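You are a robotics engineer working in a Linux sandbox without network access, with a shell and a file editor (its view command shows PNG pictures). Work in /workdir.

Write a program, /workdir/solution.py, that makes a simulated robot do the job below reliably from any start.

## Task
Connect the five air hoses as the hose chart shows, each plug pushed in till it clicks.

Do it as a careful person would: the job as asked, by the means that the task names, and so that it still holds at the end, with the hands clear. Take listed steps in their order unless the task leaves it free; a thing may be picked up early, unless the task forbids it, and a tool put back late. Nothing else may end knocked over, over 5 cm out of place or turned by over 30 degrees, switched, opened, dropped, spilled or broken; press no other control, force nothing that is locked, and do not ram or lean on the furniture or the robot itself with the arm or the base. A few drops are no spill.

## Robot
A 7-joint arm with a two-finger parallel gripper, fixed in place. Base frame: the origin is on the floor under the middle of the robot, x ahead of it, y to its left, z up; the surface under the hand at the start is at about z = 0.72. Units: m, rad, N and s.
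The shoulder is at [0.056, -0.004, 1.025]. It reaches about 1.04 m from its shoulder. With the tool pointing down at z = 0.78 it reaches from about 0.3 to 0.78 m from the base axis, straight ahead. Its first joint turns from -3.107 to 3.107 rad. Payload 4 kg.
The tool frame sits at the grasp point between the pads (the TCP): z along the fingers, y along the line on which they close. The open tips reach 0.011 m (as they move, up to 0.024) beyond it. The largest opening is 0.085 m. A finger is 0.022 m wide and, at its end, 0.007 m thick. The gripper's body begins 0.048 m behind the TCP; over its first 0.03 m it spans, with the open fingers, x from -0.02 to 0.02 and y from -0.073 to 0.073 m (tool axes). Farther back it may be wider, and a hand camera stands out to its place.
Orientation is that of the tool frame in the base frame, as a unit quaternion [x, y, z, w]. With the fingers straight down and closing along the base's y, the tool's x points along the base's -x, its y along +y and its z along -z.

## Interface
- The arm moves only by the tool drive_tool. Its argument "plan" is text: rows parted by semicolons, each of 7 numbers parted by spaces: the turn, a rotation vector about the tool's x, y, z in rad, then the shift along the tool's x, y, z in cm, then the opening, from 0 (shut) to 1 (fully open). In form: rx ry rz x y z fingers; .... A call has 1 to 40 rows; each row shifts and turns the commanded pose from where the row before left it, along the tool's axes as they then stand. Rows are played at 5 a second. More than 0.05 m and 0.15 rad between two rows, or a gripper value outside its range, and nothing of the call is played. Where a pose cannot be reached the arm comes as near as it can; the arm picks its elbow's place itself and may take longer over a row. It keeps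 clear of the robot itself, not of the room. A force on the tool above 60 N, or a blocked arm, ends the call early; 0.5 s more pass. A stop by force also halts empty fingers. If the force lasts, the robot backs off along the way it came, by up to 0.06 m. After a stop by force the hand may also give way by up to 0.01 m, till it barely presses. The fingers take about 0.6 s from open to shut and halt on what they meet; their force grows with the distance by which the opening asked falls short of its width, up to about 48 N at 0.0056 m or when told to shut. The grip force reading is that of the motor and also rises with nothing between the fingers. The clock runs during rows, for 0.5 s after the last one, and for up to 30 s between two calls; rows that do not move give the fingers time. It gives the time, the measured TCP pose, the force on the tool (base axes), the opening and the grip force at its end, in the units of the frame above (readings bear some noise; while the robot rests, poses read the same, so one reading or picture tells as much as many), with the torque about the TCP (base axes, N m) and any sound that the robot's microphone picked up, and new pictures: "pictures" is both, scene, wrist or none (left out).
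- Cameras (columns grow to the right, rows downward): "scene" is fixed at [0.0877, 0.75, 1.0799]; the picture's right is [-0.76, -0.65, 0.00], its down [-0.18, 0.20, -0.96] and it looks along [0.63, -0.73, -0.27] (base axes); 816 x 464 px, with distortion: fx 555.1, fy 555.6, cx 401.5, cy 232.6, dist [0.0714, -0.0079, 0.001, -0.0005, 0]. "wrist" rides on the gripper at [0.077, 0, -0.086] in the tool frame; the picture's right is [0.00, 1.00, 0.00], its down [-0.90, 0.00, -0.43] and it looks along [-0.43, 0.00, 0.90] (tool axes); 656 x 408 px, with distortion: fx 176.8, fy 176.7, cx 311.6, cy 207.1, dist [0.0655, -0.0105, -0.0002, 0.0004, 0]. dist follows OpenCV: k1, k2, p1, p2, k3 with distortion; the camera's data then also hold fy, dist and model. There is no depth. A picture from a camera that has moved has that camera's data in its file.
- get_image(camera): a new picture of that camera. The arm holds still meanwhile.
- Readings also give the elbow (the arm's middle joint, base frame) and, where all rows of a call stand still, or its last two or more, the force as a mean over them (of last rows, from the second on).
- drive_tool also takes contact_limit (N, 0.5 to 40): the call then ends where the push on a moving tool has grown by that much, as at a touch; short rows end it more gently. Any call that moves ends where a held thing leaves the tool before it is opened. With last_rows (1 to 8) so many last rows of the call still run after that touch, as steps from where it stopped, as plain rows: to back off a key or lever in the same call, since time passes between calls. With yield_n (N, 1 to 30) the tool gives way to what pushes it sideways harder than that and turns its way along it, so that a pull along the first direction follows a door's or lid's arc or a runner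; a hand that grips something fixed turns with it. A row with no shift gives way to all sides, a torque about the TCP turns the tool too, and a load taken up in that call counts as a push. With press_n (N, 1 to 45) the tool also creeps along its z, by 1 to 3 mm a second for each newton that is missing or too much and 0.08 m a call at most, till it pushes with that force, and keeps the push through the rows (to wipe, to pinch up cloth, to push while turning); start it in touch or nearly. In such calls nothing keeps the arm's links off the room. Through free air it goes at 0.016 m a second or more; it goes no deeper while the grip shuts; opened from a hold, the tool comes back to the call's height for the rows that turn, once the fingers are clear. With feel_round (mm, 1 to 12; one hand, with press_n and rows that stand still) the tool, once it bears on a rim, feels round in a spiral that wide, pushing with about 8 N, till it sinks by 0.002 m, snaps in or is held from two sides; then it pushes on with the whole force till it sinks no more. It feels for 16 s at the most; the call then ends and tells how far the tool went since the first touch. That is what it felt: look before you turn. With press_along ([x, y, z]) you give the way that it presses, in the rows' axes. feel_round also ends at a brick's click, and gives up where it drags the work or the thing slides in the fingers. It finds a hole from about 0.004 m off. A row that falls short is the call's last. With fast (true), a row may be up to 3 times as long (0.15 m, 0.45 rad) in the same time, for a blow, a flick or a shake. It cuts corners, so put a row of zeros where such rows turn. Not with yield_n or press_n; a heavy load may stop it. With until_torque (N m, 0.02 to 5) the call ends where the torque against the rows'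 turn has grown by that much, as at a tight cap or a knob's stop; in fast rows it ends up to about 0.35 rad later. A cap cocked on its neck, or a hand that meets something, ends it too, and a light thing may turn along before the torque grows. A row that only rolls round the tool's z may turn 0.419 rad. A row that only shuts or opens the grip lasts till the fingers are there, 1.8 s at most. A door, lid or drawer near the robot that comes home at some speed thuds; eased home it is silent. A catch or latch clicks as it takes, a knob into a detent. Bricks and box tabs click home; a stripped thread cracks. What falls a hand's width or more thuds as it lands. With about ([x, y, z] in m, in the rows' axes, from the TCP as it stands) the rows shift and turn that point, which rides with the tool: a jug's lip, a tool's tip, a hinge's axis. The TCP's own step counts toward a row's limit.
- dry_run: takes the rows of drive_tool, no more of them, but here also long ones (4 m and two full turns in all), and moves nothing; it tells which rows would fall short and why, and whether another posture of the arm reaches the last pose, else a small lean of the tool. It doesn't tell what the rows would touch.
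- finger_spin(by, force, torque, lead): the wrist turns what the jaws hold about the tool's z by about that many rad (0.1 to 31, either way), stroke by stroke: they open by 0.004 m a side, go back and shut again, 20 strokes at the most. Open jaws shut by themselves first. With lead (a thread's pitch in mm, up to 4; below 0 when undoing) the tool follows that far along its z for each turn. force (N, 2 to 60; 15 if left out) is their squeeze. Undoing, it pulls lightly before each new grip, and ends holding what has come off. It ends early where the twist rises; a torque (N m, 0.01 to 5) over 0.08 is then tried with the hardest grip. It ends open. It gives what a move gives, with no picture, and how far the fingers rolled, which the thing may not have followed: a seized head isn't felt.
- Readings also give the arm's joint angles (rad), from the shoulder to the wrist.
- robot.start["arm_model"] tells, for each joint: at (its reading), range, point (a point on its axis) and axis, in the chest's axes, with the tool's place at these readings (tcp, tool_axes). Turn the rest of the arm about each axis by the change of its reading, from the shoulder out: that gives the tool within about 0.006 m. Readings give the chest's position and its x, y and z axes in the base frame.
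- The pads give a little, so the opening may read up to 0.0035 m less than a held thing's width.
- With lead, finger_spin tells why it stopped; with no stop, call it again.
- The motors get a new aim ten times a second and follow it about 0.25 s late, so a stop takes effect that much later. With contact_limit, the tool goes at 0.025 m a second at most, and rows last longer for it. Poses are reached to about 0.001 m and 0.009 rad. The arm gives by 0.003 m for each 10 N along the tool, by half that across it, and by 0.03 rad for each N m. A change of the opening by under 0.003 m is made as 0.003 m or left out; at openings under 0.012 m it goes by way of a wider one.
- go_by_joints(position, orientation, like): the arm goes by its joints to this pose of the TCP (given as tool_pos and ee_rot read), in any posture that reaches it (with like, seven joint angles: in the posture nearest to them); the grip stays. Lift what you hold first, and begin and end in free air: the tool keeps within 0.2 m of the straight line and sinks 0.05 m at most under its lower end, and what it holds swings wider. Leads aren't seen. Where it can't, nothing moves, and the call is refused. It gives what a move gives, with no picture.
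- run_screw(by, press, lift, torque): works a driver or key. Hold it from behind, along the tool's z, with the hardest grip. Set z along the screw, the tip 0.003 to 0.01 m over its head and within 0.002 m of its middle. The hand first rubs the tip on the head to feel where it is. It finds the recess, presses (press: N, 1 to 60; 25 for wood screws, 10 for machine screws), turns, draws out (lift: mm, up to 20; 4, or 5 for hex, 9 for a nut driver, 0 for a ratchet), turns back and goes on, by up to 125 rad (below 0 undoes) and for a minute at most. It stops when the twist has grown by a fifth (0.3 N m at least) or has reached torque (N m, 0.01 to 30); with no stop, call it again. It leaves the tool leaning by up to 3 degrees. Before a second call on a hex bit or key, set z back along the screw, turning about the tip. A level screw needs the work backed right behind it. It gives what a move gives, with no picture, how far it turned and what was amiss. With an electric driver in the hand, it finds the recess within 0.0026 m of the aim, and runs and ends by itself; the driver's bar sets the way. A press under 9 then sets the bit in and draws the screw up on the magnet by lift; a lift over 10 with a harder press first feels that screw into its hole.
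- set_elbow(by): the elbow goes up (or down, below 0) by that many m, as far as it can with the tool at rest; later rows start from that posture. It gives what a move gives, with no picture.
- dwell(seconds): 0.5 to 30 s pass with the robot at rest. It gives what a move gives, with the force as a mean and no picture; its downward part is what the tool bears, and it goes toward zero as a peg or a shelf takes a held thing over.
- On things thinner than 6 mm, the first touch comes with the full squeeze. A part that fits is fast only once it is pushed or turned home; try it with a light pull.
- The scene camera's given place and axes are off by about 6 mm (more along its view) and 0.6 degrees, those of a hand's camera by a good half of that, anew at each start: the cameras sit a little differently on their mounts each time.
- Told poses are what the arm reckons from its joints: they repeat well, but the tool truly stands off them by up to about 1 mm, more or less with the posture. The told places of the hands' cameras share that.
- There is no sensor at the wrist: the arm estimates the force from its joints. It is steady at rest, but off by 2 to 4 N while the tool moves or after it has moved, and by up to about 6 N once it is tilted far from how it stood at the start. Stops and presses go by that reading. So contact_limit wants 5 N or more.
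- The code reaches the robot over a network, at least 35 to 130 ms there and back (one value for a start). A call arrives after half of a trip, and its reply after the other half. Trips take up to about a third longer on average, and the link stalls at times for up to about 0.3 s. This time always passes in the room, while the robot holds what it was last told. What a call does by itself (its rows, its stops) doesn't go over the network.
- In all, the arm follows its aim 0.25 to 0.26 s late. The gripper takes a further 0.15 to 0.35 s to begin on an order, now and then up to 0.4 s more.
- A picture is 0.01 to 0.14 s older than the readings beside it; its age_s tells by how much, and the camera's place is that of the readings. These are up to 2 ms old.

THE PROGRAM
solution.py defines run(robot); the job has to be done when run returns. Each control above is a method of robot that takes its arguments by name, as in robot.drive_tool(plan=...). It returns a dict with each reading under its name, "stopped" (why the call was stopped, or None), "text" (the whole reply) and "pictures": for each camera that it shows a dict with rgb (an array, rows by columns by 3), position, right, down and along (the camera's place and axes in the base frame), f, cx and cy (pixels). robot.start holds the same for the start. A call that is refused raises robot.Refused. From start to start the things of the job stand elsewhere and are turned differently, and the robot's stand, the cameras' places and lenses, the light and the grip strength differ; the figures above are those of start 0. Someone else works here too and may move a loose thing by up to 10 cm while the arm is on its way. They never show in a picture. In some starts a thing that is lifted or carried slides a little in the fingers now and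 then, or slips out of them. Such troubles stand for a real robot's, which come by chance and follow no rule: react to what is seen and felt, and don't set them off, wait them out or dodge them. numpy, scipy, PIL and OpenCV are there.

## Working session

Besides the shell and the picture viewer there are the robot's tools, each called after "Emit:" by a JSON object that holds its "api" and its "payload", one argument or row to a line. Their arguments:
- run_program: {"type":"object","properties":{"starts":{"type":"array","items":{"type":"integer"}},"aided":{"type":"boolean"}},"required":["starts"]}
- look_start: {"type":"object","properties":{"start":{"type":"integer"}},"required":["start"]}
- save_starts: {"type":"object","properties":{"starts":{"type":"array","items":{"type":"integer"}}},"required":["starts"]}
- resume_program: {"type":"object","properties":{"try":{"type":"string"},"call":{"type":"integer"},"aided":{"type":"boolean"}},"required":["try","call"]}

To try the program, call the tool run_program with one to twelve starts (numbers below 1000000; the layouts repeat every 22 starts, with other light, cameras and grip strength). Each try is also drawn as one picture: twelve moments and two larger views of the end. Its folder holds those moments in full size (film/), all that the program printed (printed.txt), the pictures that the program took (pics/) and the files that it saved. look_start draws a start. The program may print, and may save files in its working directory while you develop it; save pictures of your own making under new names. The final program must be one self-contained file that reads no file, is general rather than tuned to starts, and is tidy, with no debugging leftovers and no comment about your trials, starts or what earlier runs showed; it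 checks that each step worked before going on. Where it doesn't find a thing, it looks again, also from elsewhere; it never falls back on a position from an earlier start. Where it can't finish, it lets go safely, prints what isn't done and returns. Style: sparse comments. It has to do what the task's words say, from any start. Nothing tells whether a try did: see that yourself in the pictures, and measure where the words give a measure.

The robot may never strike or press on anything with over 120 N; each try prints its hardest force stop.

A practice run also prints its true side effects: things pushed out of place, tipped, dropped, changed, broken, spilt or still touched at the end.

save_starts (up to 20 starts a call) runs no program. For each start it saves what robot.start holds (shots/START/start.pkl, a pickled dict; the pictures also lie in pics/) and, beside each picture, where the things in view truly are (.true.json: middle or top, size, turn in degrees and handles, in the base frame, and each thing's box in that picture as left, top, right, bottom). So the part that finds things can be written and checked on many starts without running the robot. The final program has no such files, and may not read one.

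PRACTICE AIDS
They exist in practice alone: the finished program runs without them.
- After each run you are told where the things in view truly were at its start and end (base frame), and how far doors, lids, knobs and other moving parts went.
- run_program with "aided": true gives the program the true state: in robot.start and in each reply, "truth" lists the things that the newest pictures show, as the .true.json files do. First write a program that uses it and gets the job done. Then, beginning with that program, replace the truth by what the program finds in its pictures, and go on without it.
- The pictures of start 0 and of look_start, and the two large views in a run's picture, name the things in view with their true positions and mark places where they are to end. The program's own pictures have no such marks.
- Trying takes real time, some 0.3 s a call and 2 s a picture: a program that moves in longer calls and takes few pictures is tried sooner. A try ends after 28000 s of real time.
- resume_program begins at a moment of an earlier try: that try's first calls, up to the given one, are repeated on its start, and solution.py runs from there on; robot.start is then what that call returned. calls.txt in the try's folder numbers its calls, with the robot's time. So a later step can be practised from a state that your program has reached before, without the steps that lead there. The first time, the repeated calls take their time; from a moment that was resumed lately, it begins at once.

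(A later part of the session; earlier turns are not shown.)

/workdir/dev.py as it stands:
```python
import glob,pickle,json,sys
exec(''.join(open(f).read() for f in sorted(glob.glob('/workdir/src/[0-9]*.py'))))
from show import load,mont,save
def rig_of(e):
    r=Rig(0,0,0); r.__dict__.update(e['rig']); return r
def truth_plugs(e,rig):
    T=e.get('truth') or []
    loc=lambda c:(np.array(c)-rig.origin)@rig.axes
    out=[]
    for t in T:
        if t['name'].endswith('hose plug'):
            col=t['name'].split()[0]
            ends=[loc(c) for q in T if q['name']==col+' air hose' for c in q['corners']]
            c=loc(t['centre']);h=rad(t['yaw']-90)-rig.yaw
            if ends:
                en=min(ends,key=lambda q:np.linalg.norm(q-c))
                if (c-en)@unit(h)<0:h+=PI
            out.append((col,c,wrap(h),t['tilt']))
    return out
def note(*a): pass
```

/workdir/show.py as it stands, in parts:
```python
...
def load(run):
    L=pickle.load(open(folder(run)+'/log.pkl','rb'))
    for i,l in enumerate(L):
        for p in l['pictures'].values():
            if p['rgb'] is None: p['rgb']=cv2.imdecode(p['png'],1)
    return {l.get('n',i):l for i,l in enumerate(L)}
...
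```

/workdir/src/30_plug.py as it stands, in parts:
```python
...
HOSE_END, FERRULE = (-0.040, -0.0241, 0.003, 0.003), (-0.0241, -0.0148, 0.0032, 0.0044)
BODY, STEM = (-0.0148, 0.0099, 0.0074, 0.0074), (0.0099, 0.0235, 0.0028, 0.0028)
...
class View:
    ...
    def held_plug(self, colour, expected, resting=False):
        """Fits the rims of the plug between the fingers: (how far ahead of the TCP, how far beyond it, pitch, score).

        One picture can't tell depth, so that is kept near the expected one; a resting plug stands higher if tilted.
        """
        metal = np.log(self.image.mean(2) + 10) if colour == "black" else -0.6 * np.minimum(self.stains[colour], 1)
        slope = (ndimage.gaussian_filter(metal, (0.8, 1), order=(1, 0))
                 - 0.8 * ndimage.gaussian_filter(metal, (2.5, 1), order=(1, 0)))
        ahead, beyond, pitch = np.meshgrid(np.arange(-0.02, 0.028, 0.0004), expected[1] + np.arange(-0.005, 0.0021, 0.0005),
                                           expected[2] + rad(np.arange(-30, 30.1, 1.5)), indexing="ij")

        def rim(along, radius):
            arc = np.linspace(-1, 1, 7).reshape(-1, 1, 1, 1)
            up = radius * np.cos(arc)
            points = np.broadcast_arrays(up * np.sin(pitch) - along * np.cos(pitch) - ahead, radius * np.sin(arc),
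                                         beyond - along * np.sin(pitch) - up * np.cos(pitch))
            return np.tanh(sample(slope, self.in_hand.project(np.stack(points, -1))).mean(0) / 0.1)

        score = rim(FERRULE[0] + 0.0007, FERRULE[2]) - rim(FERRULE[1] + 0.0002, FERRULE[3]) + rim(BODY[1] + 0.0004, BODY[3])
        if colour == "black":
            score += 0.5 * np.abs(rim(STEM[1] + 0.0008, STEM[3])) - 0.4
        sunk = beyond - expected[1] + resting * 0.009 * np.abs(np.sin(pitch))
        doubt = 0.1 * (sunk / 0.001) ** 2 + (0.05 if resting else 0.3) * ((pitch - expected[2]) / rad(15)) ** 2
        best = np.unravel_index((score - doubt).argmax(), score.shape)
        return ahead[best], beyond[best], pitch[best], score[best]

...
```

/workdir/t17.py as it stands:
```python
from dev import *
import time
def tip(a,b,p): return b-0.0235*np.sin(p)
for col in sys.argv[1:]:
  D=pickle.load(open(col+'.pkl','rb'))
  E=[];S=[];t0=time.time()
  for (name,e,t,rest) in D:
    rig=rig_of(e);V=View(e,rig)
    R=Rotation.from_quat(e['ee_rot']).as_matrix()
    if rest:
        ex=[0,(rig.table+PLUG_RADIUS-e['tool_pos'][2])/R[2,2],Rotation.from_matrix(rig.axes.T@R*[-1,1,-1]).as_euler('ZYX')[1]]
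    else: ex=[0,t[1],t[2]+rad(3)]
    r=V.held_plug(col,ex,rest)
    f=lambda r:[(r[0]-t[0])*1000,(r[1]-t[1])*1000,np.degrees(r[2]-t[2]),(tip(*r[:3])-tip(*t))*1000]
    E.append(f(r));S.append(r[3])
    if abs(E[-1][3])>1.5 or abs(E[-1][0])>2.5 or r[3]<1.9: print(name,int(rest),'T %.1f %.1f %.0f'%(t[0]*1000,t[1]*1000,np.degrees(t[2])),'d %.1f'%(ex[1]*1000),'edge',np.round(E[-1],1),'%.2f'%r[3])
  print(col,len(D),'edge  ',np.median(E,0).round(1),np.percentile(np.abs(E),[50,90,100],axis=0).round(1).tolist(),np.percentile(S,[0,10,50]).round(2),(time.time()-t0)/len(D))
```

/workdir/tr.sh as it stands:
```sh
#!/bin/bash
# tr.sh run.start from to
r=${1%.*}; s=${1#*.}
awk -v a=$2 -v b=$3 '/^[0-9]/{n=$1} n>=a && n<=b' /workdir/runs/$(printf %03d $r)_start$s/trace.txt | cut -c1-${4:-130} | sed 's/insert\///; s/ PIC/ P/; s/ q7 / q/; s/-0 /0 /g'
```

```bash
cd /workdir; python3 - <<'EOF'
s=open('src/30_plug.py').read()
s=s.replace('''        score = rim(FERRULE[0] + 0.0007, FERRULE[2]) - rim(FERRULE[1] + 0.0002, FERRULE[3]) + rim(BODY[1] + 0.0004, BODY[3])
''','''        bleed = 0.0 if colour == "black" else 0.0003
        score = (rim(FERRULE[0] + 0.0007 - bleed, FERRULE[2]) - rim(FERRULE[1] + 0.0002, FERRULE[3])
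                 + rim(BODY[1] + 0.0004 + bleed, BODY[3]))
''').replace("np.abs(np.sin(pitch))\n","np.abs(np.sin(pitch - expected[2]))\n")
open('src/30_plug.py','w').write(s)
EOF
python3 t17.py black red yellow green blue | grep -v "^10.0:1[5-7]"
```

```text
10.0:240 0 T 19.1 16.5 -12 d 16.5 edge [ 2.5 -0.   3.  -1.2] 2.05
10.0:243 0 T 17.9 15.1 -7 d 15.1 edge [ 2.9  0.5  3.  -0.7] 2.45
10.0:283 1 T -14.9 19.4 0 d 18.5 edge [-0.7 -0.9  0.  -0.9] 1.79
black 60 edge   [ 0.1 -0.   0.  -0. ] [[0.6, 0.0, 0.3, 0.3], [1.7, 0.7, 1.5, 0.7], [2.9, 1.3, 3.0, 1.2]] [1.79 2.05 2.48] 0.3455673098564148
10.14:90 1 T 23.3 17.3 1 d 17.5 edge [ 0.3  0.1 -1.   0.5] 1.68
10.14:93 1 T 8.6 18.0 -0 d 18.2 edge [-0.2  0.7  0.   0.7] 1.89
13.10:56 0 T 11.6 18.6 -1 d 18.6 edge [ 1.2 -0.   4.5 -1.8] 1.80
13.13:52 1 T 18.2 18.9 -0 d 18.3 edge [-0.6 -0.6  0.  -0.6] 1.87
red 58 edge   [ 0.1 -0.   0.  -0. ] [[0.4, 0.1, 1.5, 0.5], [1.6, 0.7, 4.5, 1.8], [2.2, 1.1, 6.0, 2.5]] [1.68 1.91 2.18] 0.2580098119275323
10.0:88 1 T 21.5 20.2 0 d 19.5 edge [ 0.5 -0.8  1.5 -1.4] 1.42
10.0:91 1 T 11.4 20.1 0 d 19.3 edge [-0.6 -0.8  0.  -0.8] 1.60
13.1:117 1 T 15.6 17.7 0 d 17.4 edge [ 0.  -0.4 -1.5  0.3] 1.74
13.1:120 1 T 7.1 18.0 0 d 17.6 edge [ 0.1 -0.4 -1.5  0.2] 1.68
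13.1:121 0 T 6.6 17.8 0 d 17.8 edge [ 1.  -0.  -1.5  0.6] 1.73
13.1:124 0 T 7.1 17.5 -0 d 17.5 edge [ 0.9  0.5  1.5 -0.1] 1.78
13.1:125 0 T 7.3 18.0 -0 d 18.0 edge [ 0.7 -0.   1.5 -0.6] 1.82
13.10:162 1 T 11.0 19.3 1 d 18.8 edge [-0.6 -0.5  0.  -0.5] 1.84
13.10:166 0 T 10.8 18.9 1 d 18.9 edge [-0.  -0.   1.5 -0.6] 1.76
13.13:124 1 T 1.1 26.3 42 d 26.4 edge [ -3.5  -1.8 -10.5   1.6] 1.32
13.13:138 0 T 5.6 18.7 -0 d 18.7 edge [-0. -0.  0. -0.] 1.87
13.13:161 1 T 20.1 18.5 -0 d 17.9 edge [ 0.3 -0.6 -1.5 -0. ] 1.74
13.20:54 1 T 22.0 18.5 0 d 17.9 edge [ 0.  -0.6 -1.5  0. ] 1.58
13.6:51 1 T 17.1 18.7 -0 d 17.9 edge [ 0.1 -0.8 -1.5 -0.2] 1.86
13.6:58 0 T 10.4 18.4 -0 d 18.4 edge [ 0.8  0.5  1.5 -0.1] 1.78
yellow 60 edge   [ 0.1 -0.   0.  -0. ] [[0.6, 0.4, 1.5, 0.2], [1.5, 0.8, 1.5, 0.6], [3.5, 1.8, 10.5, 1.6]] [1.32 1.73 2.02] 0.2571438988049825
green 34 edge   [-0.3 -0.  -0.  -0. ] [[0.5, 0.3, 1.5, 0.3], [1.3, 1.1, 3.0, 0.7], [2.5, 1.3, 4.5, 1.3]] [2.   2.09 2.26] 0.2663055798586677
10.14:235 1 T -16.9 16.4 -2 d 16.6 edge [-0.7 -0.3  6.5 -3. ] 0.89
13.13:213 1 T 22.8 17.3 -1 d 17.7 edge [ 0.4  0.3  1.  -0.1] 1.70
13.17:210 1 T 22.5 17.4 -1 d 17.6 edge [ 0.7  0.2  1.  -0.2] 1.85
blue 46 edge   [-0.4 -0.  -0.8 -0. ] [[0.6, 0.4, 1.5, 0.2], [1.2, 1.1, 2.8, 0.6], [1.7, 1.4, 6.5, 3.0]] [0.89 2.07 2.27] 0.3040590960046519
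```

```bash
cd /workdir; cat lay.py; ls shots | head -50; ./tr.sh 13.17 185 290 150 | grep -E "cost|plugs|MISHAP|INSERT|take" | head -40
```

```text
from coarse import *
out=[];RG={}
for i in range(22):
    d=pickle.load(open(f'shots/{i}/start.pkl','rb'));p=d['pictures']['wrist']
    s,O,yaw=find_rig(p);yaw=np.radians(45*round(np.degrees(yaw)/45));RG[i]=(O,yaw)
    u=np.array([np.cos(yaw),np.sin(yaw)]);v=np.array([-u[1],u[0]])
    us=np.arange(0.32,-0.36,-0.003);vs=np.arange(0.6,-0.55,-0.003)
    U,V=np.meshgrid(us,vs,indexing='ij');XY=O+U[...,None]*u+V[...,None]*v
    uv=proj(p,np.c_[XY.reshape(-1,2),np.full(U.size,0.72)]).astype(np.float32).reshape(*U.shape,2)
    im=cv2.remap(p['rgb'],uv[...,0],uv[...,1],cv2.INTER_LINEAR)
    im=np.clip(im*(120/np.median(im[100:160,150:250])),0,255).astype(np.uint8)
    prof=im[:,150:260].mean((1,2));k=np.argmin(np.diff(prof)[140:])+140
    T={}
    for c in ('scene','wrist'):
        for t in json.load(open(f'shots/{i}/pics/000_{c}.true.json'))['things']: T[(t['name'],tuple(t['centre']))]=t
    txt=''
    for (n,c),t in sorted(T.items()):
        if 'plug' not in n: continue
        a,b=(np.array(c[:2])-O)@u,(np.array(c[:2])-O)@v
        h=np.radians(t['yaw']-90)-yaw
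        col=dict(black=(0,0,0),red=(255,0,0),yellow=(255,255,0),green=(0,255,0),blue=(0,120,255))[n.split()[0]]
        q=np.array([(0.6-b)/0.003,(0.32-a)/0.003]);e=np.array([-np.sin(h),-np.cos(h)])*8
        cv2.line(im,tuple((q-e).astype(int)),tuple((q+e).astype(int)),col,3);cv2.circle(im,tuple((q+e).astype(int)),2,(255,255,255),-1)
        if a<0.06: txt+=' %s %.2f %.2f %d r%.2f|'%(n[:3],a,b,(np.degrees(h))%360,np.hypot(*c[:2]))
    print(i,'edge %.3f'%us[k],'base uv %.2f %.2f'%(-O@u,-O@v),txt)
    cv2.putText(im,str(i),(5,20),0,0.7,(255,255,0),2);out.append(im)
pickle.dump(RG,open('v/RG.pkl','wb'))
save('v/a.png',mont(out,4))
0
1
10
11
12
13
14
15
16
17
18
19
2
20
21
22
23
3
4
44
45
5
6
7
8
9
  INSERT blue BACK True
  INSERT blue 4 True
  plugs green [([-0.02, -0.211], 155, 0.98)]
  cost green 0.71 covered 0 grip 2.21
232 562s take [-0.0138 -0.2135 0.8205] 155 0 0 w39.6 F[0 -2 0] q0.1 P
  plugs green [([-0.021, -0.211], 155, 0.98)]
233 566s take [-0.0269 -0.2118 0.7802] 167 -31 0 w30.4 F[1 -2 13] q0.5 
234 567s take [-0.0305 -0.2152 0.7695] 167 -30 0 w30.4 F[-4 -2 2] q0.5  stopped in row 4: the force on the tool changed by as much as was asked; the
  MISHAP green the fingers met something
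  plugs green [([-0.02, -0.211], 155, 0.98)]
  cost green 2.13 covered 0 grip 2.13
239 579s take [-0.0138 -0.2144 0.8201] 154 0 0 w40.5 F[-1 0 -1] q0.1 P
  plugs green [([-0.02, -0.211], 155, 0.98)]
240 582s take [-0.0262 -0.2123 0.7780] 167 -31 0 w30.8 F[2 -3 9] q0.4 
241 584s take [-0.0301 -0.2154 0.7700] 167 -31 0 w30.8 F[-3 -2 3] q0.4  stopped in row 3: the force on the tool changed by as much as was asked; the
  MISHAP green the fingers met something
  plugs green [([-0.02, -0.211], 155, 0.97)]
  cost green 3.61 covered 0 grip 2.11
246 596s take [-0.0138 -0.2145 0.8199] 154 0 0 w40.5 F[-1 -2 -1] q0.1 P
  plugs green [([-0.021, -0.211], 155, 0.99)]
247 599s take [-0.0262 -0.2053 0.7898] 168 -31 -1 w32.1 F[-6 9 35] q0.4 
248 600s take [-0.0281 -0.2107 0.7837] 167 -31 -1 w30.8 F[-2 -1 3] q0.4  stops so far: 1, the hardest at 60 N stopped in row 1: the force on the too
  MISHAP green the fingers met something
  plugs green [([-0.02, -0.211], 155, 0.97)]
  cost green 5.28 covered 0 grip 2.28
253 611s take [-0.0140 -0.2130 0.8205] 155 0 0 w40.0 F[0 -1 -1] q0.0 P stops so far: 1, the hardest at 60 N
  plugs green [([-0.021, -0.211], 155, 0.98)]
254 614s take [-0.0282 -0.2070 0.7908] 167 -31 -1 w30.8 F[-7 7 38] q0.3  stops so far: 1, the hardest at 60 N
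255 616s take [-0.0269 -0.2053 0.7884] 167 -31 -1 w30.8 F[-1 3 8] q0.3  stops so far: 1, the hardest at 60 N stopped in row 3: the force on the tool
  MISHAP green the fingers met something
```

```bash
cd /workdir; python3 lay.py | sed 's/ r0\.[0-9]*//g' | cut -c1-200
```

```text
0 edge -0.199 base uv -0.64 0.01  bla -0.08 0.43 177| blu -0.15 -0.37 205| gre -0.03 -0.24 164| red -0.14 0.36 182| yel -0.07 0.27 191|
1 edge -0.199 base uv -0.53 0.06  bla -0.14 0.42 181| blu -0.10 -0.31 347| gre -0.03 -0.35 183| red -0.08 0.47 272| red -0.12 0.18 63| yel -0.10 0.32 166|
2 edge -0.199 base uv -0.59 -0.04  bla -0.15 0.41 180| blu -0.15 -0.28 179| gre -0.03 -0.34 194| red -0.05 0.35 162| yel -0.15 0.25 191|
3 edge -0.199 base uv -0.59 0.00  bla -0.02 0.39 162| blu -0.07 -0.29 170| gre 0.01 -0.35 196| red -0.10 0.35 195| yel -0.04 0.30 195|
4 edge -0.196 base uv -0.48 0.01  bla -0.13 0.42 183| blu -0.14 -0.29 186| gre -0.05 -0.24 179| red 0.01 0.35 167| yel -0.12 0.32 172|
5 edge -0.202 base uv -0.49 0.16  bla -0.07 0.41 179| blu -0.03 -0.31 188| gre -0.09 -0.37 185| red -0.10 0.25 32| yel -0.14 0.32 172|
6 edge -0.193 base uv -0.43 0.15  bla -0.03 0.45 149| blu -0.09 -0.26 169| gre -0.10 -0.34 202| red -0.13 0.38 189| yel -0.13 0.30 185|
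7 edge -0.208 base uv -0.54 -0.04  bla -0.08 0.41 179| blu -0.08 -0.27 347| gre -0.05 -0.31 188| red -0.09 0.37 167| yel -0.13 0.31 176|
8 edge -0.199 base uv -0.59 -0.05  bla -0.02 0.44 162| blu -0.11 -0.27 176| gre -0.02 -0.24 185| red -0.10 0.37 164| yel -0.12 0.32 178|
9 edge -0.202 base uv -0.54 0.10  bla -0.16 0.43 179| blu -0.09 -0.19 163| gre -0.00 -0.36 194| red -0.12 0.38 170| yel -0.15 0.31 173|
10 edge -0.151 base uv -0.43 0.11  bla -0.14 0.44 178| blu -0.12 -0.28 181| gre -0.06 -0.35 180| red 0.00 0.36 343| yel -0.02 0.30 200|
11 edge -0.199 base uv -0.54 0.10  bla -0.11 0.35 196| blu -0.06 -0.25 164| gre -0.15 -0.36 176| red -0.06 0.45 336| yel -0.14 0.32 173|
12 edge -0.196 base uv -0.48 0.11  bla -0.02 0.43 168| blu -0.13 -0.33 197| gre -0.04 -0.21 152| red -0.13 0.41 173| yel -0.12 0.33 183|
13 edge -0.196 base uv -0.48 0.16  bla -0.01 0.45 153| blu -0.02 -0.28 179| gre -0.06 -0.33 180| red -0.08 0.36 191| yel 0.02 0.31 173|
14 edge -0.196 base uv -0.53 -0.04  bla -0.10 0.44 178| blu -0.14 -0.30 185| gre -0.06 -0.23 176| red -0.11 0.38 181| yel -0.07 0.30 186|
15 edge -0.199 base uv -0.59 0.01  bla -0.13 0.41 183| blu -0.15 -0.30 183| gre -0.10 -0.34 176| red -0.07 0.37 176| yel -0.15 0.31 177|
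16 edge -0.196 base uv -0.49 0.06  bla -0.15 0.42 183| blu -0.12 -0.26 172| gre -0.05 -0.32 170| red -0.07 0.39 180| yel -0.03 0.32 174|
17 edge -0.196 base uv -0.48 0.06  bla -0.04 0.34 169| blu -0.14 -0.29 183| gre -0.01 -0.21 335| red -0.14 0.40 175| yel -0.13 0.35 174|
18 edge -0.193 base uv -0.49 0.01  bla -0.02 0.44 182| blu -0.04 -0.23 163| gre -0.12 -0.35 188| red -0.14 0.32 193| yel -0.06 0.36 171|
19 edge -0.202 base uv -0.63 0.17  bla -0.09 0.44 176| blu -0.14 -0.16 163| gre -0.12 -0.32 182| red 0.00 0.35 181| yel -0.09 0.31 182|
20 edge -0.196 base uv -0.44 0.01  bla -0.07 0.44 175| blu -0.14 -0.20 197| gre -0.09 -0.33 180| red -0.07 0.38 178| yel -0.09 0.32 167|
21 edge -0.199 base uv -0.58 -0.04  bla -0.00 0.45 145| blu -0.14 -0.17 165| gre -0.12 -0.36 177| red -0.14 0.28 181| yel -0.08 0.32 202|
```

View /workdir/v/a.png

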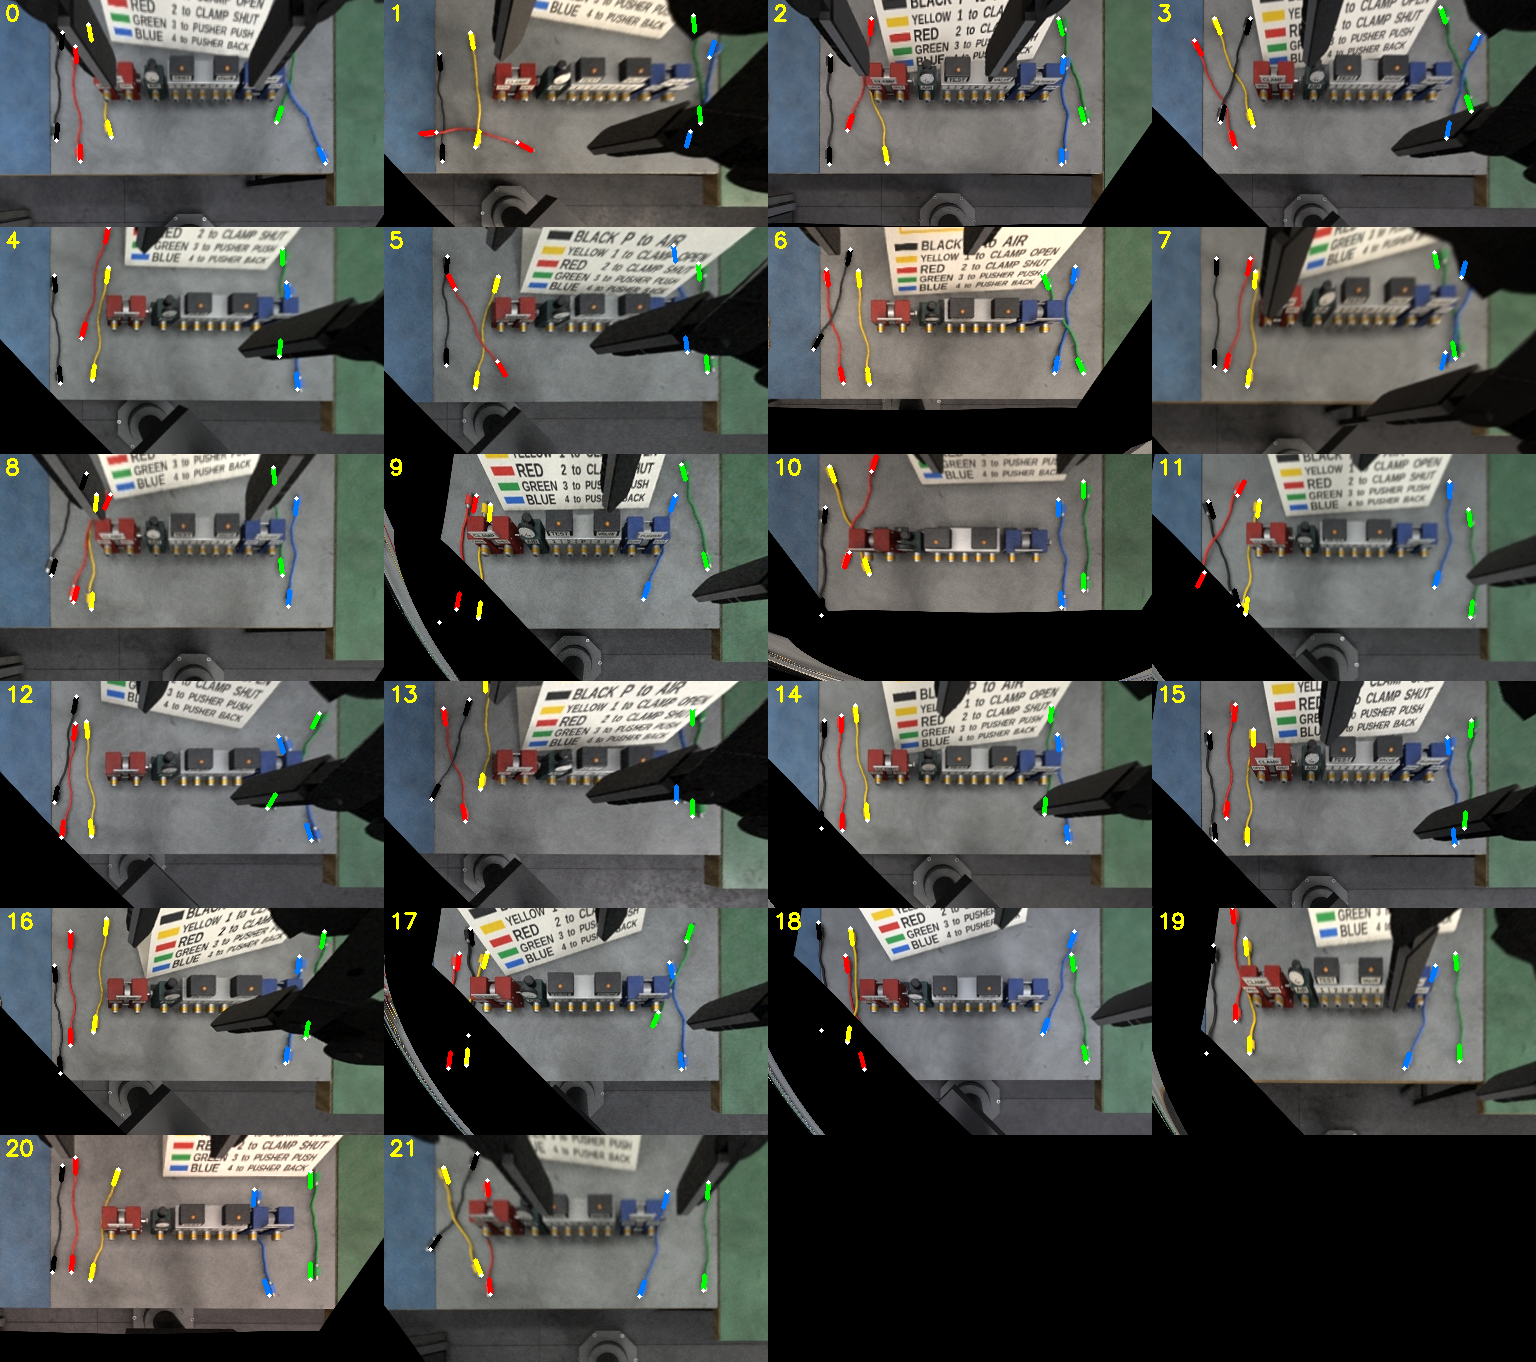

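```bash
cd /workdir; ./tr.sh 13.10 116 140 150; echo; ./tr.sh 13.13 118 134 150; echo; grep -n -E "MISHAP|cost" runs/013_start20/trace.txt | head -30
```

```text
116 286s let_go [-0.0355 0.1261 0.8636] 0 0 0 w22.1 F[0 -1 -0] q-2.7 P
  INSERT black AIR True
117 292s next_hose [-0.0194 0.3607 0.9807] -180 0 0 w84.8 F[0 -2 0] q-0.6 P
118 294s next_hose [-0.0906 0.3603 0.8703] -180 0 0 w84.8 F[1 -2 1] q-0.7 P
  plugs yellow [([-0.017, 0.297], -159, 0.97)]
  cost yellow 1.93 covered 0 grip 1.93
119 297s take [-0.0104 0.2989 0.8206] -159 0 0 w40.3 F[1 1 2] q-0.2 P
  plugs yellow [([-0.018, 0.296], -160, 0.97)]
120 300s take [-0.0269 0.2950 0.7728] -172 -30 0 w30.4 F[1 -2 2] q-0.6 
121 302s take [-0.0270 0.2947 0.7474] -172 -30 0 w30.4 F[0 -3 3] q-0.6 
122 305s take [-0.0271 0.2948 0.7479] -172 -30 0 w14.7 F[0 -2 3] q-0.6 P
123 307s drag_out [-0.0904 0.3202 0.7489] -180 -30 0 w14.7 F[0 -2 1] q-0.6 
124 309s drag_out [-0.0904 0.3202 0.7489] -180 -30 0 w26.4 F[0 -2 2] q-0.6 
125 310s drag_out [-0.0900 0.3203 0.8200] -180 -30 0 w26.4 F[2 -3 1] q-0.4 
126 313s next_hose [-0.0200 0.3601 0.9804] -180 0 0 w85.1 F[1 -1 1] q-0.3 P
127 315s next_hose [-0.0901 0.3601 0.8700] -180 0 0 w85.1 F[1 -1 2] q-0.4 P
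  plugs yellow [([-0.08, 0.32], -178, 0.97)]
  cost yellow 0.03 covered 0 grip 0.03
128 318s take [-0.0726 0.3203 0.8098] -178 0 0 w40.3 F[1 -2 1] q-0.1 P
  plugs yellow [([-0.08, 0.32], -178, 0.97)]
129 320s take [-0.0744 0.3202 0.7706] -178 0 0 w30.4 F[-1 -1 2] q-0.0 
130 322s take [-0.0745 0.3205 0.7458] -178 0 0 w30.4 F[0 -1 3] q0.0 
131 324s take [-0.0744 0.3205 0.7460] -178 0 0 w14.7 F[1 -1 4] q0.0 P
  seat yellow True 0.0067 0.0184 0.3 0.90 T 0.0061 0.0190 0
132 327s lift [-0.0397 0.3284 1.0706] -178 0 0 w14.7 F[-1 -1 1] q-0.4 P
133 333s  [0.0004 0.2575 1.0699] 0 0 0 w15.2 F[0 -1 0] q2.8 
134 336s  [-0.0853 0.2581 0.8394] 0 0 0 w15.2 F[-1 -1 2] q2.8 
135 337s insert [-0.0620 0.2580 0.8083] 0 0 0 w14.7 F[-1 -2 2] q2.8 
136 339s line_up [-0.0502 0.2585 0.7790] 0 0 0 w14.7 F[0 -2 2] q2.7 P
  seat yellow False 0.0067 0.0183 1.1 0.94 T 0.0058 0.0180 0
137 341s insert [-0.0346 0.2589 0.7789] 0 -1 0 w14.7 F[-3 -1 -2] q2.7 
138 343s insert [-0.0256 0.2583 0.7790] 0 -1 0 w14.7 F[-8 -2 3] q2.7 
139 345s push [-0.0245 0.2582 0.7790] 0 -1 0 w14.7 F[-10 -1 3] q2.7 
140 346s push [-0.0224 0.2580 0.7789] 0 -1 0 w14.7 F[-10 -2 2] q2.7 

118 285s let_go [-0.0310 0.1262 0.8637] 0 0 0 w22.0 F[-1 0 -1] q-2.5 P
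  INSERT black AIR True
119 291s next_hose [-0.0201 0.3602 0.9805] 180 0 0 w84.7 F[-1 -1 -2] q-0.5 P
120 293s next_hose [-0.0903 0.3602 0.8702] 180 0 0 w84.7 F[0 0 2] q-0.5 P
  plugs yellow [([0.019, 0.304], 173, 0.98)]
  cost yellow 2.69 covered 0 grip 2.69
121 296s take [0.0261 0.3031 1.0504] 173 0 0 w39.5 F[-2 -1 -2] q-0.4 P
  plugs yellow [([0.019, 0.305], 173, 0.94)]
122 304s take [0.0043 0.3114 0.7712] 161 -42 0 w30.0 F[0 -1 0] q-2.8 
123 306s take [0.0040 0.3112 0.7471] 161 -42 0 w30.0 F[0 0 1] q-2.8 
124 308s take [0.0041 0.3113 0.7472] 161 -42 0 w15.6 F[0 1 1] q-2.8 P
125 311s drag_out [-0.0906 0.3202 0.7479] 180 -42 0 w15.6 F[1 0 2] q-3.0 
126 313s drag_out [-0.0901 0.3195 0.7476] 180 -42 0 w26.0 F[0 0 2] q-3.0 
127 314s drag_out [-0.0907 0.3199 0.8192] 180 -42 0 w26.0 F[-1 1 -0] q-2.8 
128 317s next_hose [-0.0196 0.3604 0.9805] -180 0 0 w85.1 F[-2 -3 0] q-1.2 P
129 319s next_hose [-0.0904 0.3591 0.8702] -180 0 0 w85.1 F[0 0 -2] q-1.4 P
  plugs yellow [([-0.074, 0.32], -173, 0.95)]
  cost yellow 0.02 covered 0 grip 0.02
130 322s take [-0.0672 0.3211 0.8101] -173 0 0 w40.9 F[-1 -1 0] q-1.3 P
  plugs yellow [([-0.074, 0.32], -173, 0.93)]
131 324s take [-0.0682 0.3217 0.7703] -173 0 0 w29.6 F[-1 -2 -1] q-1.4 
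132 326s take [-0.0675 0.3207 0.7456] -173 0 0 w29.6 F[0 1 0] q-1.4 
133 328s take [-0.0674 0.3207 0.7457] -173 0 0 w14.8 F[-1 1 1] q-1.4 P
  seat yellow True 0.0058 0.0183 -0.4 0.85 T 0.0053 0.0187 -0
134 331s lift [-0.0401 0.3299 1.0705] -173 0 0 w14.8 F[0 0 1] q-1.0 P

22:  cost yellow 0.03 covered 0 grip 0.03
24:  cost red 0.7 covered 0 grip 0.1
26:  cost black 1.2 covered 0 grip 0.0
97:  cost red 0.16 covered 0 grip 0.16
99:  cost black 0.6 covered 0 grip 0.0
169:  cost black 0.0 covered 0 grip 0.0
234:  cost blue -1.5 covered 0 grip 0.0
236:  cost green 0.6 covered 0 grip 0.0
248:  MISHAP blue a pose is out of reach
254:  cost blue 1.56 covered 0 grip 0.06
256:  cost green 1.4 covered 2 grip 0.0
265:  MISHAP green a pose is out of reach
275:  cost blue 0.0 covered 0 grip 0.0
285:  MISHAP blue a pose is out of reach
291:  cost blue 3.6 covered 0 grip 0.6
301:  MISHAP blue a pose is out of reach
307:  cost blue 5.64 covered 0 grip 1.14
317:  MISHAP blue a pose is out of reach
329:  cost green 1.71 covered 0 grip 0.21
334:  MISHAP green the fingers met something
346:  cost green 3.38 covered 0 grip 0.38
351:  MISHAP green the fingers met something
363:  cost green 4.79 covered 0 grip 0.29
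368:  MISHAP green the fingers met something
```

```bash
cd /workdir; cat post.py; python3 - <<'EOF'
from show import load
import numpy as np
for s in (20,6,10):
    L=load(f'13.{s}')
    last=None
    for n,e in L.items():
        q=np.array(e['joint angles'])
        if e['where']!=last and (e['where'].endswith(('let_go','next_hose','take','pinch_hose','find_rig','line_up')) or s==20 and 165<n<230 and 0):
            print(s,n,e['where'],q.round(1).tolist(),np.round(e['elbow'],2).tolist())
        last=e['where']
    if s==6:break
EOF
```

```text
from show import load,glob
import numpy as np,sys
for run in sys.argv[1:]:
    L=load(run);o=[]
    Q=np.array([e['joint angles'] for e in L.values()])
    for n,e in L.items():
        if e['where'].endswith('let_go') and e['pictures']: o.append('%.1f/%.1f/%.1f'%tuple(e['joint angles'][4:]))
    print(run,'max|q|',np.abs(Q).max(0).round(1),' '.join(o))
20 1 find_rig [-0.2, 0.2, -0.3, 2.1, 0.1, 0.8, 2.5] [0.14, -0.03, 1.44]
20 6 find_rig [0.3, 0.6, -0.4, 2.0, 0.4, 0.5, 2.0] [0.3, 0.07, 1.36]
20 16 next_hose [1.2, 0.6, 0.7, 1.4, -0.4, 1.3, -0.5] [0.15, 0.21, 1.38]
20 18 take [1.2, 0.7, 0.6, 1.9, -0.6, 0.8, -0.5] [0.15, 0.25, 1.35]
20 27 insert/line_up [0.7, 0.6, 0.1, 2.0, -0.1, 0.5, 2.6] [0.26, 0.16, 1.36]
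20 38 insert/let_go [0.6, 0.7, 0.0, 1.9, -0.0, 0.6, 2.6] [0.28, 0.15, 1.35]
20 40 fetch/pinch_hose [1.5, 0.4, 0.9, 2.2, -0.5, 0.8, -0.4] [0.07, 0.17, 1.41]
20 61 insert/line_up [-0.0, 0.6, -0.3, 2.2, 0.4, 0.4, 2.5] [0.29, -0.01, 1.38]
20 71 insert/let_go [-0.1, 0.6, -0.4, 2.1, 0.4, 0.5, 2.6] [0.31, -0.03, 1.36]
20 73 next_hose [0.9, 0.5, 0.2, 1.4, -0.1, 1.2, -0.7] [0.19, 0.16, 1.39]
20 75 take [1.0, 0.7, 0.2, 1.7, -0.1, 0.8, -0.8] [0.22, 0.22, 1.35]
20 83 insert/line_up [0.3, 0.6, -0.3, 2.1, 0.3, 0.5, 2.3] [0.29, 0.08, 1.37]
20 93 insert/let_go [0.3, 0.7, -0.3, 2.0, 0.3, 0.6, 2.4] [0.31, 0.07, 1.36]
20 95 fetch/pinch_hose [1.1, 0.2, 0.4, 2.3, -0.2, 0.6, -0.5] [0.11, 0.09, 1.43]
20 116 insert/line_up [-0.3, 0.6, -0.5, 2.3, 0.9, 0.3, 2.2] [0.28, -0.06, 1.38]
20 127 insert/let_go [-0.3, 0.7, -0.5, 2.1, 0.7, 0.5, 2.4] [0.3, -0.08, 1.36]
20 129 next_hose [0.8, 0.5, -0.1, 1.4, 0.0, 1.2, -0.8] [0.21, 0.13, 1.39]
20 131 take [0.9, 0.8, -0.0, 1.5, 0.0, 0.9, -1.0] [0.24, 0.23, 1.32]
20 139 insert/line_up [0.0, 0.6, -0.4, 2.2, 0.6, 0.4, 2.3] [0.3, 0.01, 1.37]
20 149 insert/let_go [0.0, 0.6, -0.4, 2.1, 0.5, 0.5, 2.3] [0.31, 0.0, 1.36]
20 151 fetch/pinch_hose [0.6, 0.2, 0.1, 2.4, -0.0, 0.6, -0.5] [0.12, 0.03, 1.44]
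20 169 insert/line_up [-0.5, 0.6, -0.6, 2.5, 2.1, 0.4, 1.1] [0.28, -0.12, 1.37]
20 179 insert/let_go [-0.3, 0.6, -0.4, 2.4, 2.0, 0.2, 1.2] [0.28, -0.08, 1.37]
20 181 next_hose [0.1, 0.9, 1.7, 1.6, 2.2, -1.6, -1.6] [0.4, 0.02, 1.27]
20 183 take [0.2, 1.0, 1.5, 2.3, 2.0, -1.2, -0.9] [0.41, 0.05, 1.25]
20 194 next_hose [0.1, 0.8, 1.5, 1.6, 2.3, -1.5, -1.7] [0.37, 0.01, 1.31]
20 196 take [-0.1, 1.0, 1.3, 1.8, 2.1, -1.2, -1.3] [0.41, -0.06, 1.24]
20 204 next_hose [0.1, 0.8, 1.5, 1.6, 2.3, -1.6, -1.7] [0.38, 0.01, 1.3]
20 208 take [0.5, 1.2, 1.7, 2.3, 1.9, -1.4, -2.4] [0.4, 0.19, 1.19]
20 216 next_hose [0.1, 0.8, 1.5, 1.6, 2.3, -1.5, -1.7] [0.37, 0.01, 1.31]
20 218 take [-0.3, 0.9, 1.0, 1.6, 2.3, -1.1, -0.2] [0.38, -0.12, 1.27]
20 226 next_hose [0.1, 0.8, 1.5, 1.6, 2.3, -1.5, -1.7] [0.38, 0.01, 1.3]
20 228 take [-0.4, 1.0, 0.9, 1.4, 2.3, -1.2, 0.0] [0.38, -0.16, 1.25]
20 236 next_hose [0.1, 0.8, 1.6, 1.6, 2.3, -1.6, -1.7] [0.38, 0.02, 1.3]
20 242 take [-0.5, 1.0, 1.0, 1.4, 2.3, -1.2, -0.1] [0.38, -0.17, 1.24]
20 247 next_hose [0.1, 0.8, 1.6, 1.6, 2.3, -1.6, -1.7] [0.38, 0.01, 1.3]
20 253 take [-0.5, 1.0, 1.0, 1.4, 2.3, -1.2, -0.1] [0.38, -0.17, 1.24]
20 258 next_hose [0.1, 0.8, 1.6, 1.6, 2.3, -1.6, -1.7] [0.38, 0.02, 1.3]
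20 264 take [-0.5, 1.0, 1.0, 1.4, 2.3, -1.2, -0.1] [0.38, -0.17, 1.24]
6 1 find_rig [-1.3, 0.9, -1.6, 2.0, 0.9, 1.3, 2.1] [0.13, -0.31, 1.3]
6 6 find_rig [-0.6, 1.0, -1.2, 2.2, 1.2, 1.0, 1.5] [0.35, -0.2, 1.26]
6 16 next_hose [-0.1, 0.5, -1.0, 1.7, 0.4, 1.2, -0.9] [0.24, -0.03, 1.4]
6 18 take [-0.0, 0.5, -0.7, 2.3, 0.7, 0.5, -1.2] [0.27, -0.02, 1.39]
6 26 insert/line_up [-0.5, 1.2, -1.4, 2.2, 1.3, 1.2, 1.5] [0.39, -0.19, 1.2]
6 35 insert/let_go [-0.5, 1.2, -1.4, 2.0, 1.2, 1.2, 1.7] [0.39, -0.2, 1.19]
6 37 fetch/pinch_hose [-0.4, 0.3, -1.0, 2.4, 0.4, 0.6, -0.9] [0.16, -0.05, 1.43]
6 58 insert/line_up [-1.0, 1.0, -1.3, 2.2, 1.2, 1.1, 2.2] [0.23, -0.32, 1.24]
6 68 insert/let_go [-1.0, 1.1, -1.2, 2.1, 1.2, 1.1, 2.3] [0.26, -0.31, 1.24]
6 70 next_hose [0.0, 0.4, -0.7, 1.7, 0.3, 1.2, -0.8] [0.21, -0.0, 1.42]
6 72 take [0.3, 0.6, -0.6, 2.2, 0.6, 0.6, -1.1] [0.27, 0.06, 1.38]
6 80 insert/line_up [-0.3, 0.6, 0.0, 2.2, -0.1, 0.4, -2.7] [0.27, -0.08, 1.38]
6 92 insert/let_go [-0.1, 0.6, 0.3, 2.0, -0.3, 0.6, -2.6] [0.31, -0.03, 1.36]
6 94 fetch/pinch_hose [-0.9, 0.2, -0.4, 2.4, 0.1, 0.6, 0.4] [0.1, -0.06, 1.44]
6 115 insert/line_up [0.6, 0.6, 0.6, 2.3, -0.8, 0.5, -2.5] [0.27, 0.13, 1.37]
6 126 insert/let_go [0.5, 0.7, 0.6, 2.1, -0.7, 0.6, -2.6] [0.29, 0.13, 1.35]
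6 128 next_hose [0.6, 0.3, 0.1, 1.7, -0.0, 1.1, -0.5] [0.16, 0.06, 1.43]
6 130 take [0.9, 0.7, 0.2, 1.7, -0.2, 0.7, -1.1] [0.24, 0.2, 1.35]
6 138 insert/line_up [-0.0, 0.7, 0.6, 2.2, -0.8, 0.6, -1.9] [0.32, -0.01, 1.36]
6 147 insert/let_go [0.0, 0.7, 0.7, 2.1, -0.7, 0.6, -2.0] [0.33, 0.0, 1.34]
6 149 fetch/pinch_hose [-0.5, 0.2, 0.1, 2.3, -0.0, 0.6, 0.7] [0.13, -0.05, 1.44]
6 164 insert/line_up [0.5, 0.7, 0.9, 2.3, -1.0, 0.6, -2.0] [0.3, 0.14, 1.34]
6 174 insert/let_go [0.5, 0.7, 0.9, 2.2, -1.0, 0.7, -2.1] [0.31, 0.14, 1.33]
6 176 next_hose [-0.8, 0.7, 0.3, 1.1, -0.2, 1.4, 1.0] [0.25, -0.19, 1.35]
6 178 take [-0.8, 0.7, 0.3, 1.6, -0.3, 0.8, 1.0] [0.26, -0.2, 1.33]
6 186 insert/line_up [-0.3, 0.9, 0.8, 1.8, -0.8, 0.9, -1.6] [0.37, -0.11, 1.29]
6 199 insert/let_go [-0.2, 1.0, 0.9, 1.6, -0.8, 1.0, -1.8] [0.4, -0.09, 1.26]
6 201 fetch/pinch_hose [-0.9, 0.5, 0.1, 1.9, -0.1, 0.8, 1.1] [0.17, -0.15, 1.4]
6 219 insert/line_up [-0.0, 0.8, 0.9, 2.1, -1.0, 0.8, -1.6] [0.37, -0.01, 1.31]
6 230 insert/let_go [0.0, 0.9, 0.9, 1.9, -0.9, 0.9, -1.8] [0.39, 0.01, 1.29]
6 232 next_hose [-0.8, 0.7, 0.3, 1.1, -0.2, 1.4, 1.0] [0.25, -0.19, 1.35]
6 234 take [-1.0, 0.9, 0.2, 1.3, -0.2, 1.0, 1.4] [0.24, -0.27, 1.29]
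6 242 insert/line_up [-0.3, 0.8, 0.7, 1.9, -0.7, 0.7, -1.8] [0.34, -0.09, 1.33]
6 253 insert/let_go [-0.2, 0.8, 0.7, 1.8, -0.7, 0.8, -1.9] [0.37, -0.07, 1.3]
6 255 fetch/pinch_hose [-0.9, 0.4, 0.0, 2.1, -0.0, 0.7, 0.9] [0.15, -0.12, 1.42]
6 270 insert/line_up [-0.0, 0.7, 0.8, 2.1, -1.0, 0.6, -1.6] [0.34, -0.01, 1.34]
6 282 insert/let_go [0.0, 0.8, 0.8, 2.0, -0.9, 0.7, -1.8] [0.36, 0.01, 1.32]
```

```bash
cd /workdir; for s in 1 6 10 13 17 20; do tail -4 runs/013_start$s/trace.txt | cut -c1-70; done; python3 - <<'EOF'
import json
for t in json.load(open('shots/0/pics/000_scene.true.json'))['things']:
    if 'hose' not in t['name'] or 'chart' in t['name']: print({k:v for k,v in t.items() if k!='box'})
EOF
```

```text
292 704s  [-0.0605 0.1906 0.8489] 180 0 0 w85.2 F[0 -3 -1] q7 -0.4 PIC
293 706s  [-0.0597 0.0399 0.8489] 180 0 0 w85.2 F[-1 -2 -3] q7 -0.1 PI
294 708s  [-0.0592 -0.1203 0.8492] -180 0 -0 w85.2 F[-0 -3 0] q7 0.3 P
295 710s  [-0.0999 0.0297 0.9998] -180 0 0 w85.2 F[0 -0 -2] q7 -0.1 PI
284 684s  [-0.0599 0.1901 0.8507] 180 -0 0 w85.3 F[1 -0 0] q7 -0.0 PIC
285 686s  [-0.0598 0.0400 0.8505] -180 -0 -0 w85.3 F[0 -0 -1] q7 0.5 P
286 688s  [-0.0598 -0.1201 0.8502] -180 -0 0 w85.3 F[-1 0 -0] q7 0.9 P
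287 690s  [-0.1005 0.0295 1.0002] -180 -0 0 w85.3 F[1 -1 0] q7 0.5 PIC
283 694s  [-0.0598 0.1900 0.8500] 180 -0 0 w85.1 F[1 -3 1] q7 -0.2 PIC
284 697s  [-0.0598 0.0397 0.8501] 180 -0 0 w85.1 F[-0 -0 1] q7 0.3 PIC
285 699s  [-0.0597 -0.1201 0.8498] 180 -0 0 w85.1 F[1 0 1] q7 0.8 PIC
286 701s  [-0.0997 0.0304 1.0006] 180 0 -0 w85.1 F[0 -1 -0] q7 0.3 PIC
283 686s  [-0.0593 0.1904 0.8494] 180 -0 0 w85.1 F[-1 -0 1] q7 -0.7 PI
284 688s  [-0.0600 0.0397 0.8499] 180 -0 0 w85.1 F[-2 -0 0] q7 -0.3 PI
285 690s  [-0.0597 -0.1202 0.8499] 180 -0 0 w85.1 F[-1 -2 1] q7 0.1 PI
286 692s  [-0.0996 0.0310 0.9995] 180 0 0 w85.1 F[-0 -1 -2] q7 -0.0 PI
258 624s  [-0.0652 0.1917 0.8621] -179 -1 -0 w85.3 F[-1 -3 0] q7 -0.6 
259 626s  [-0.0612 0.0409 0.8567] -179 -1 -0 w85.3 F[1 -0 -0] q7 -0.2 
260 628s  [-0.0600 -0.1197 0.8540] -180 -0 -0 w85.3 F[-1 -1 -1] q7 0.2
261 630s  [-0.1015 0.0300 1.0022] -180 -0 -0 w85.3 F[-1 -1 0] q7 -0.1 
269 687s  [-0.0596 0.1904 0.8504] -180 -0 0 w85.3 F[1 0 0] q7 -2.5 PIC
270 689s  [-0.0596 0.0393 0.8507] 180 -0 -0 w85.3 F[1 1 -0] q7 -2.0 PI
271 691s  [-0.0604 -0.1203 0.8504] 180 -0 -0 w85.3 F[2 0 0] q7 -1.6 PI
272 694s  [-0.1009 0.0301 1.0000] -180 -0 0 w85.3 F[2 -0 1] q7 -2.1 PI
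```

```bash
cd /workdir; python3 show.py 13.1 3 c292 c293 c294 13.10 c283 c284 c285 13.20 c269 c270 c271
```

```text
(no output)
```

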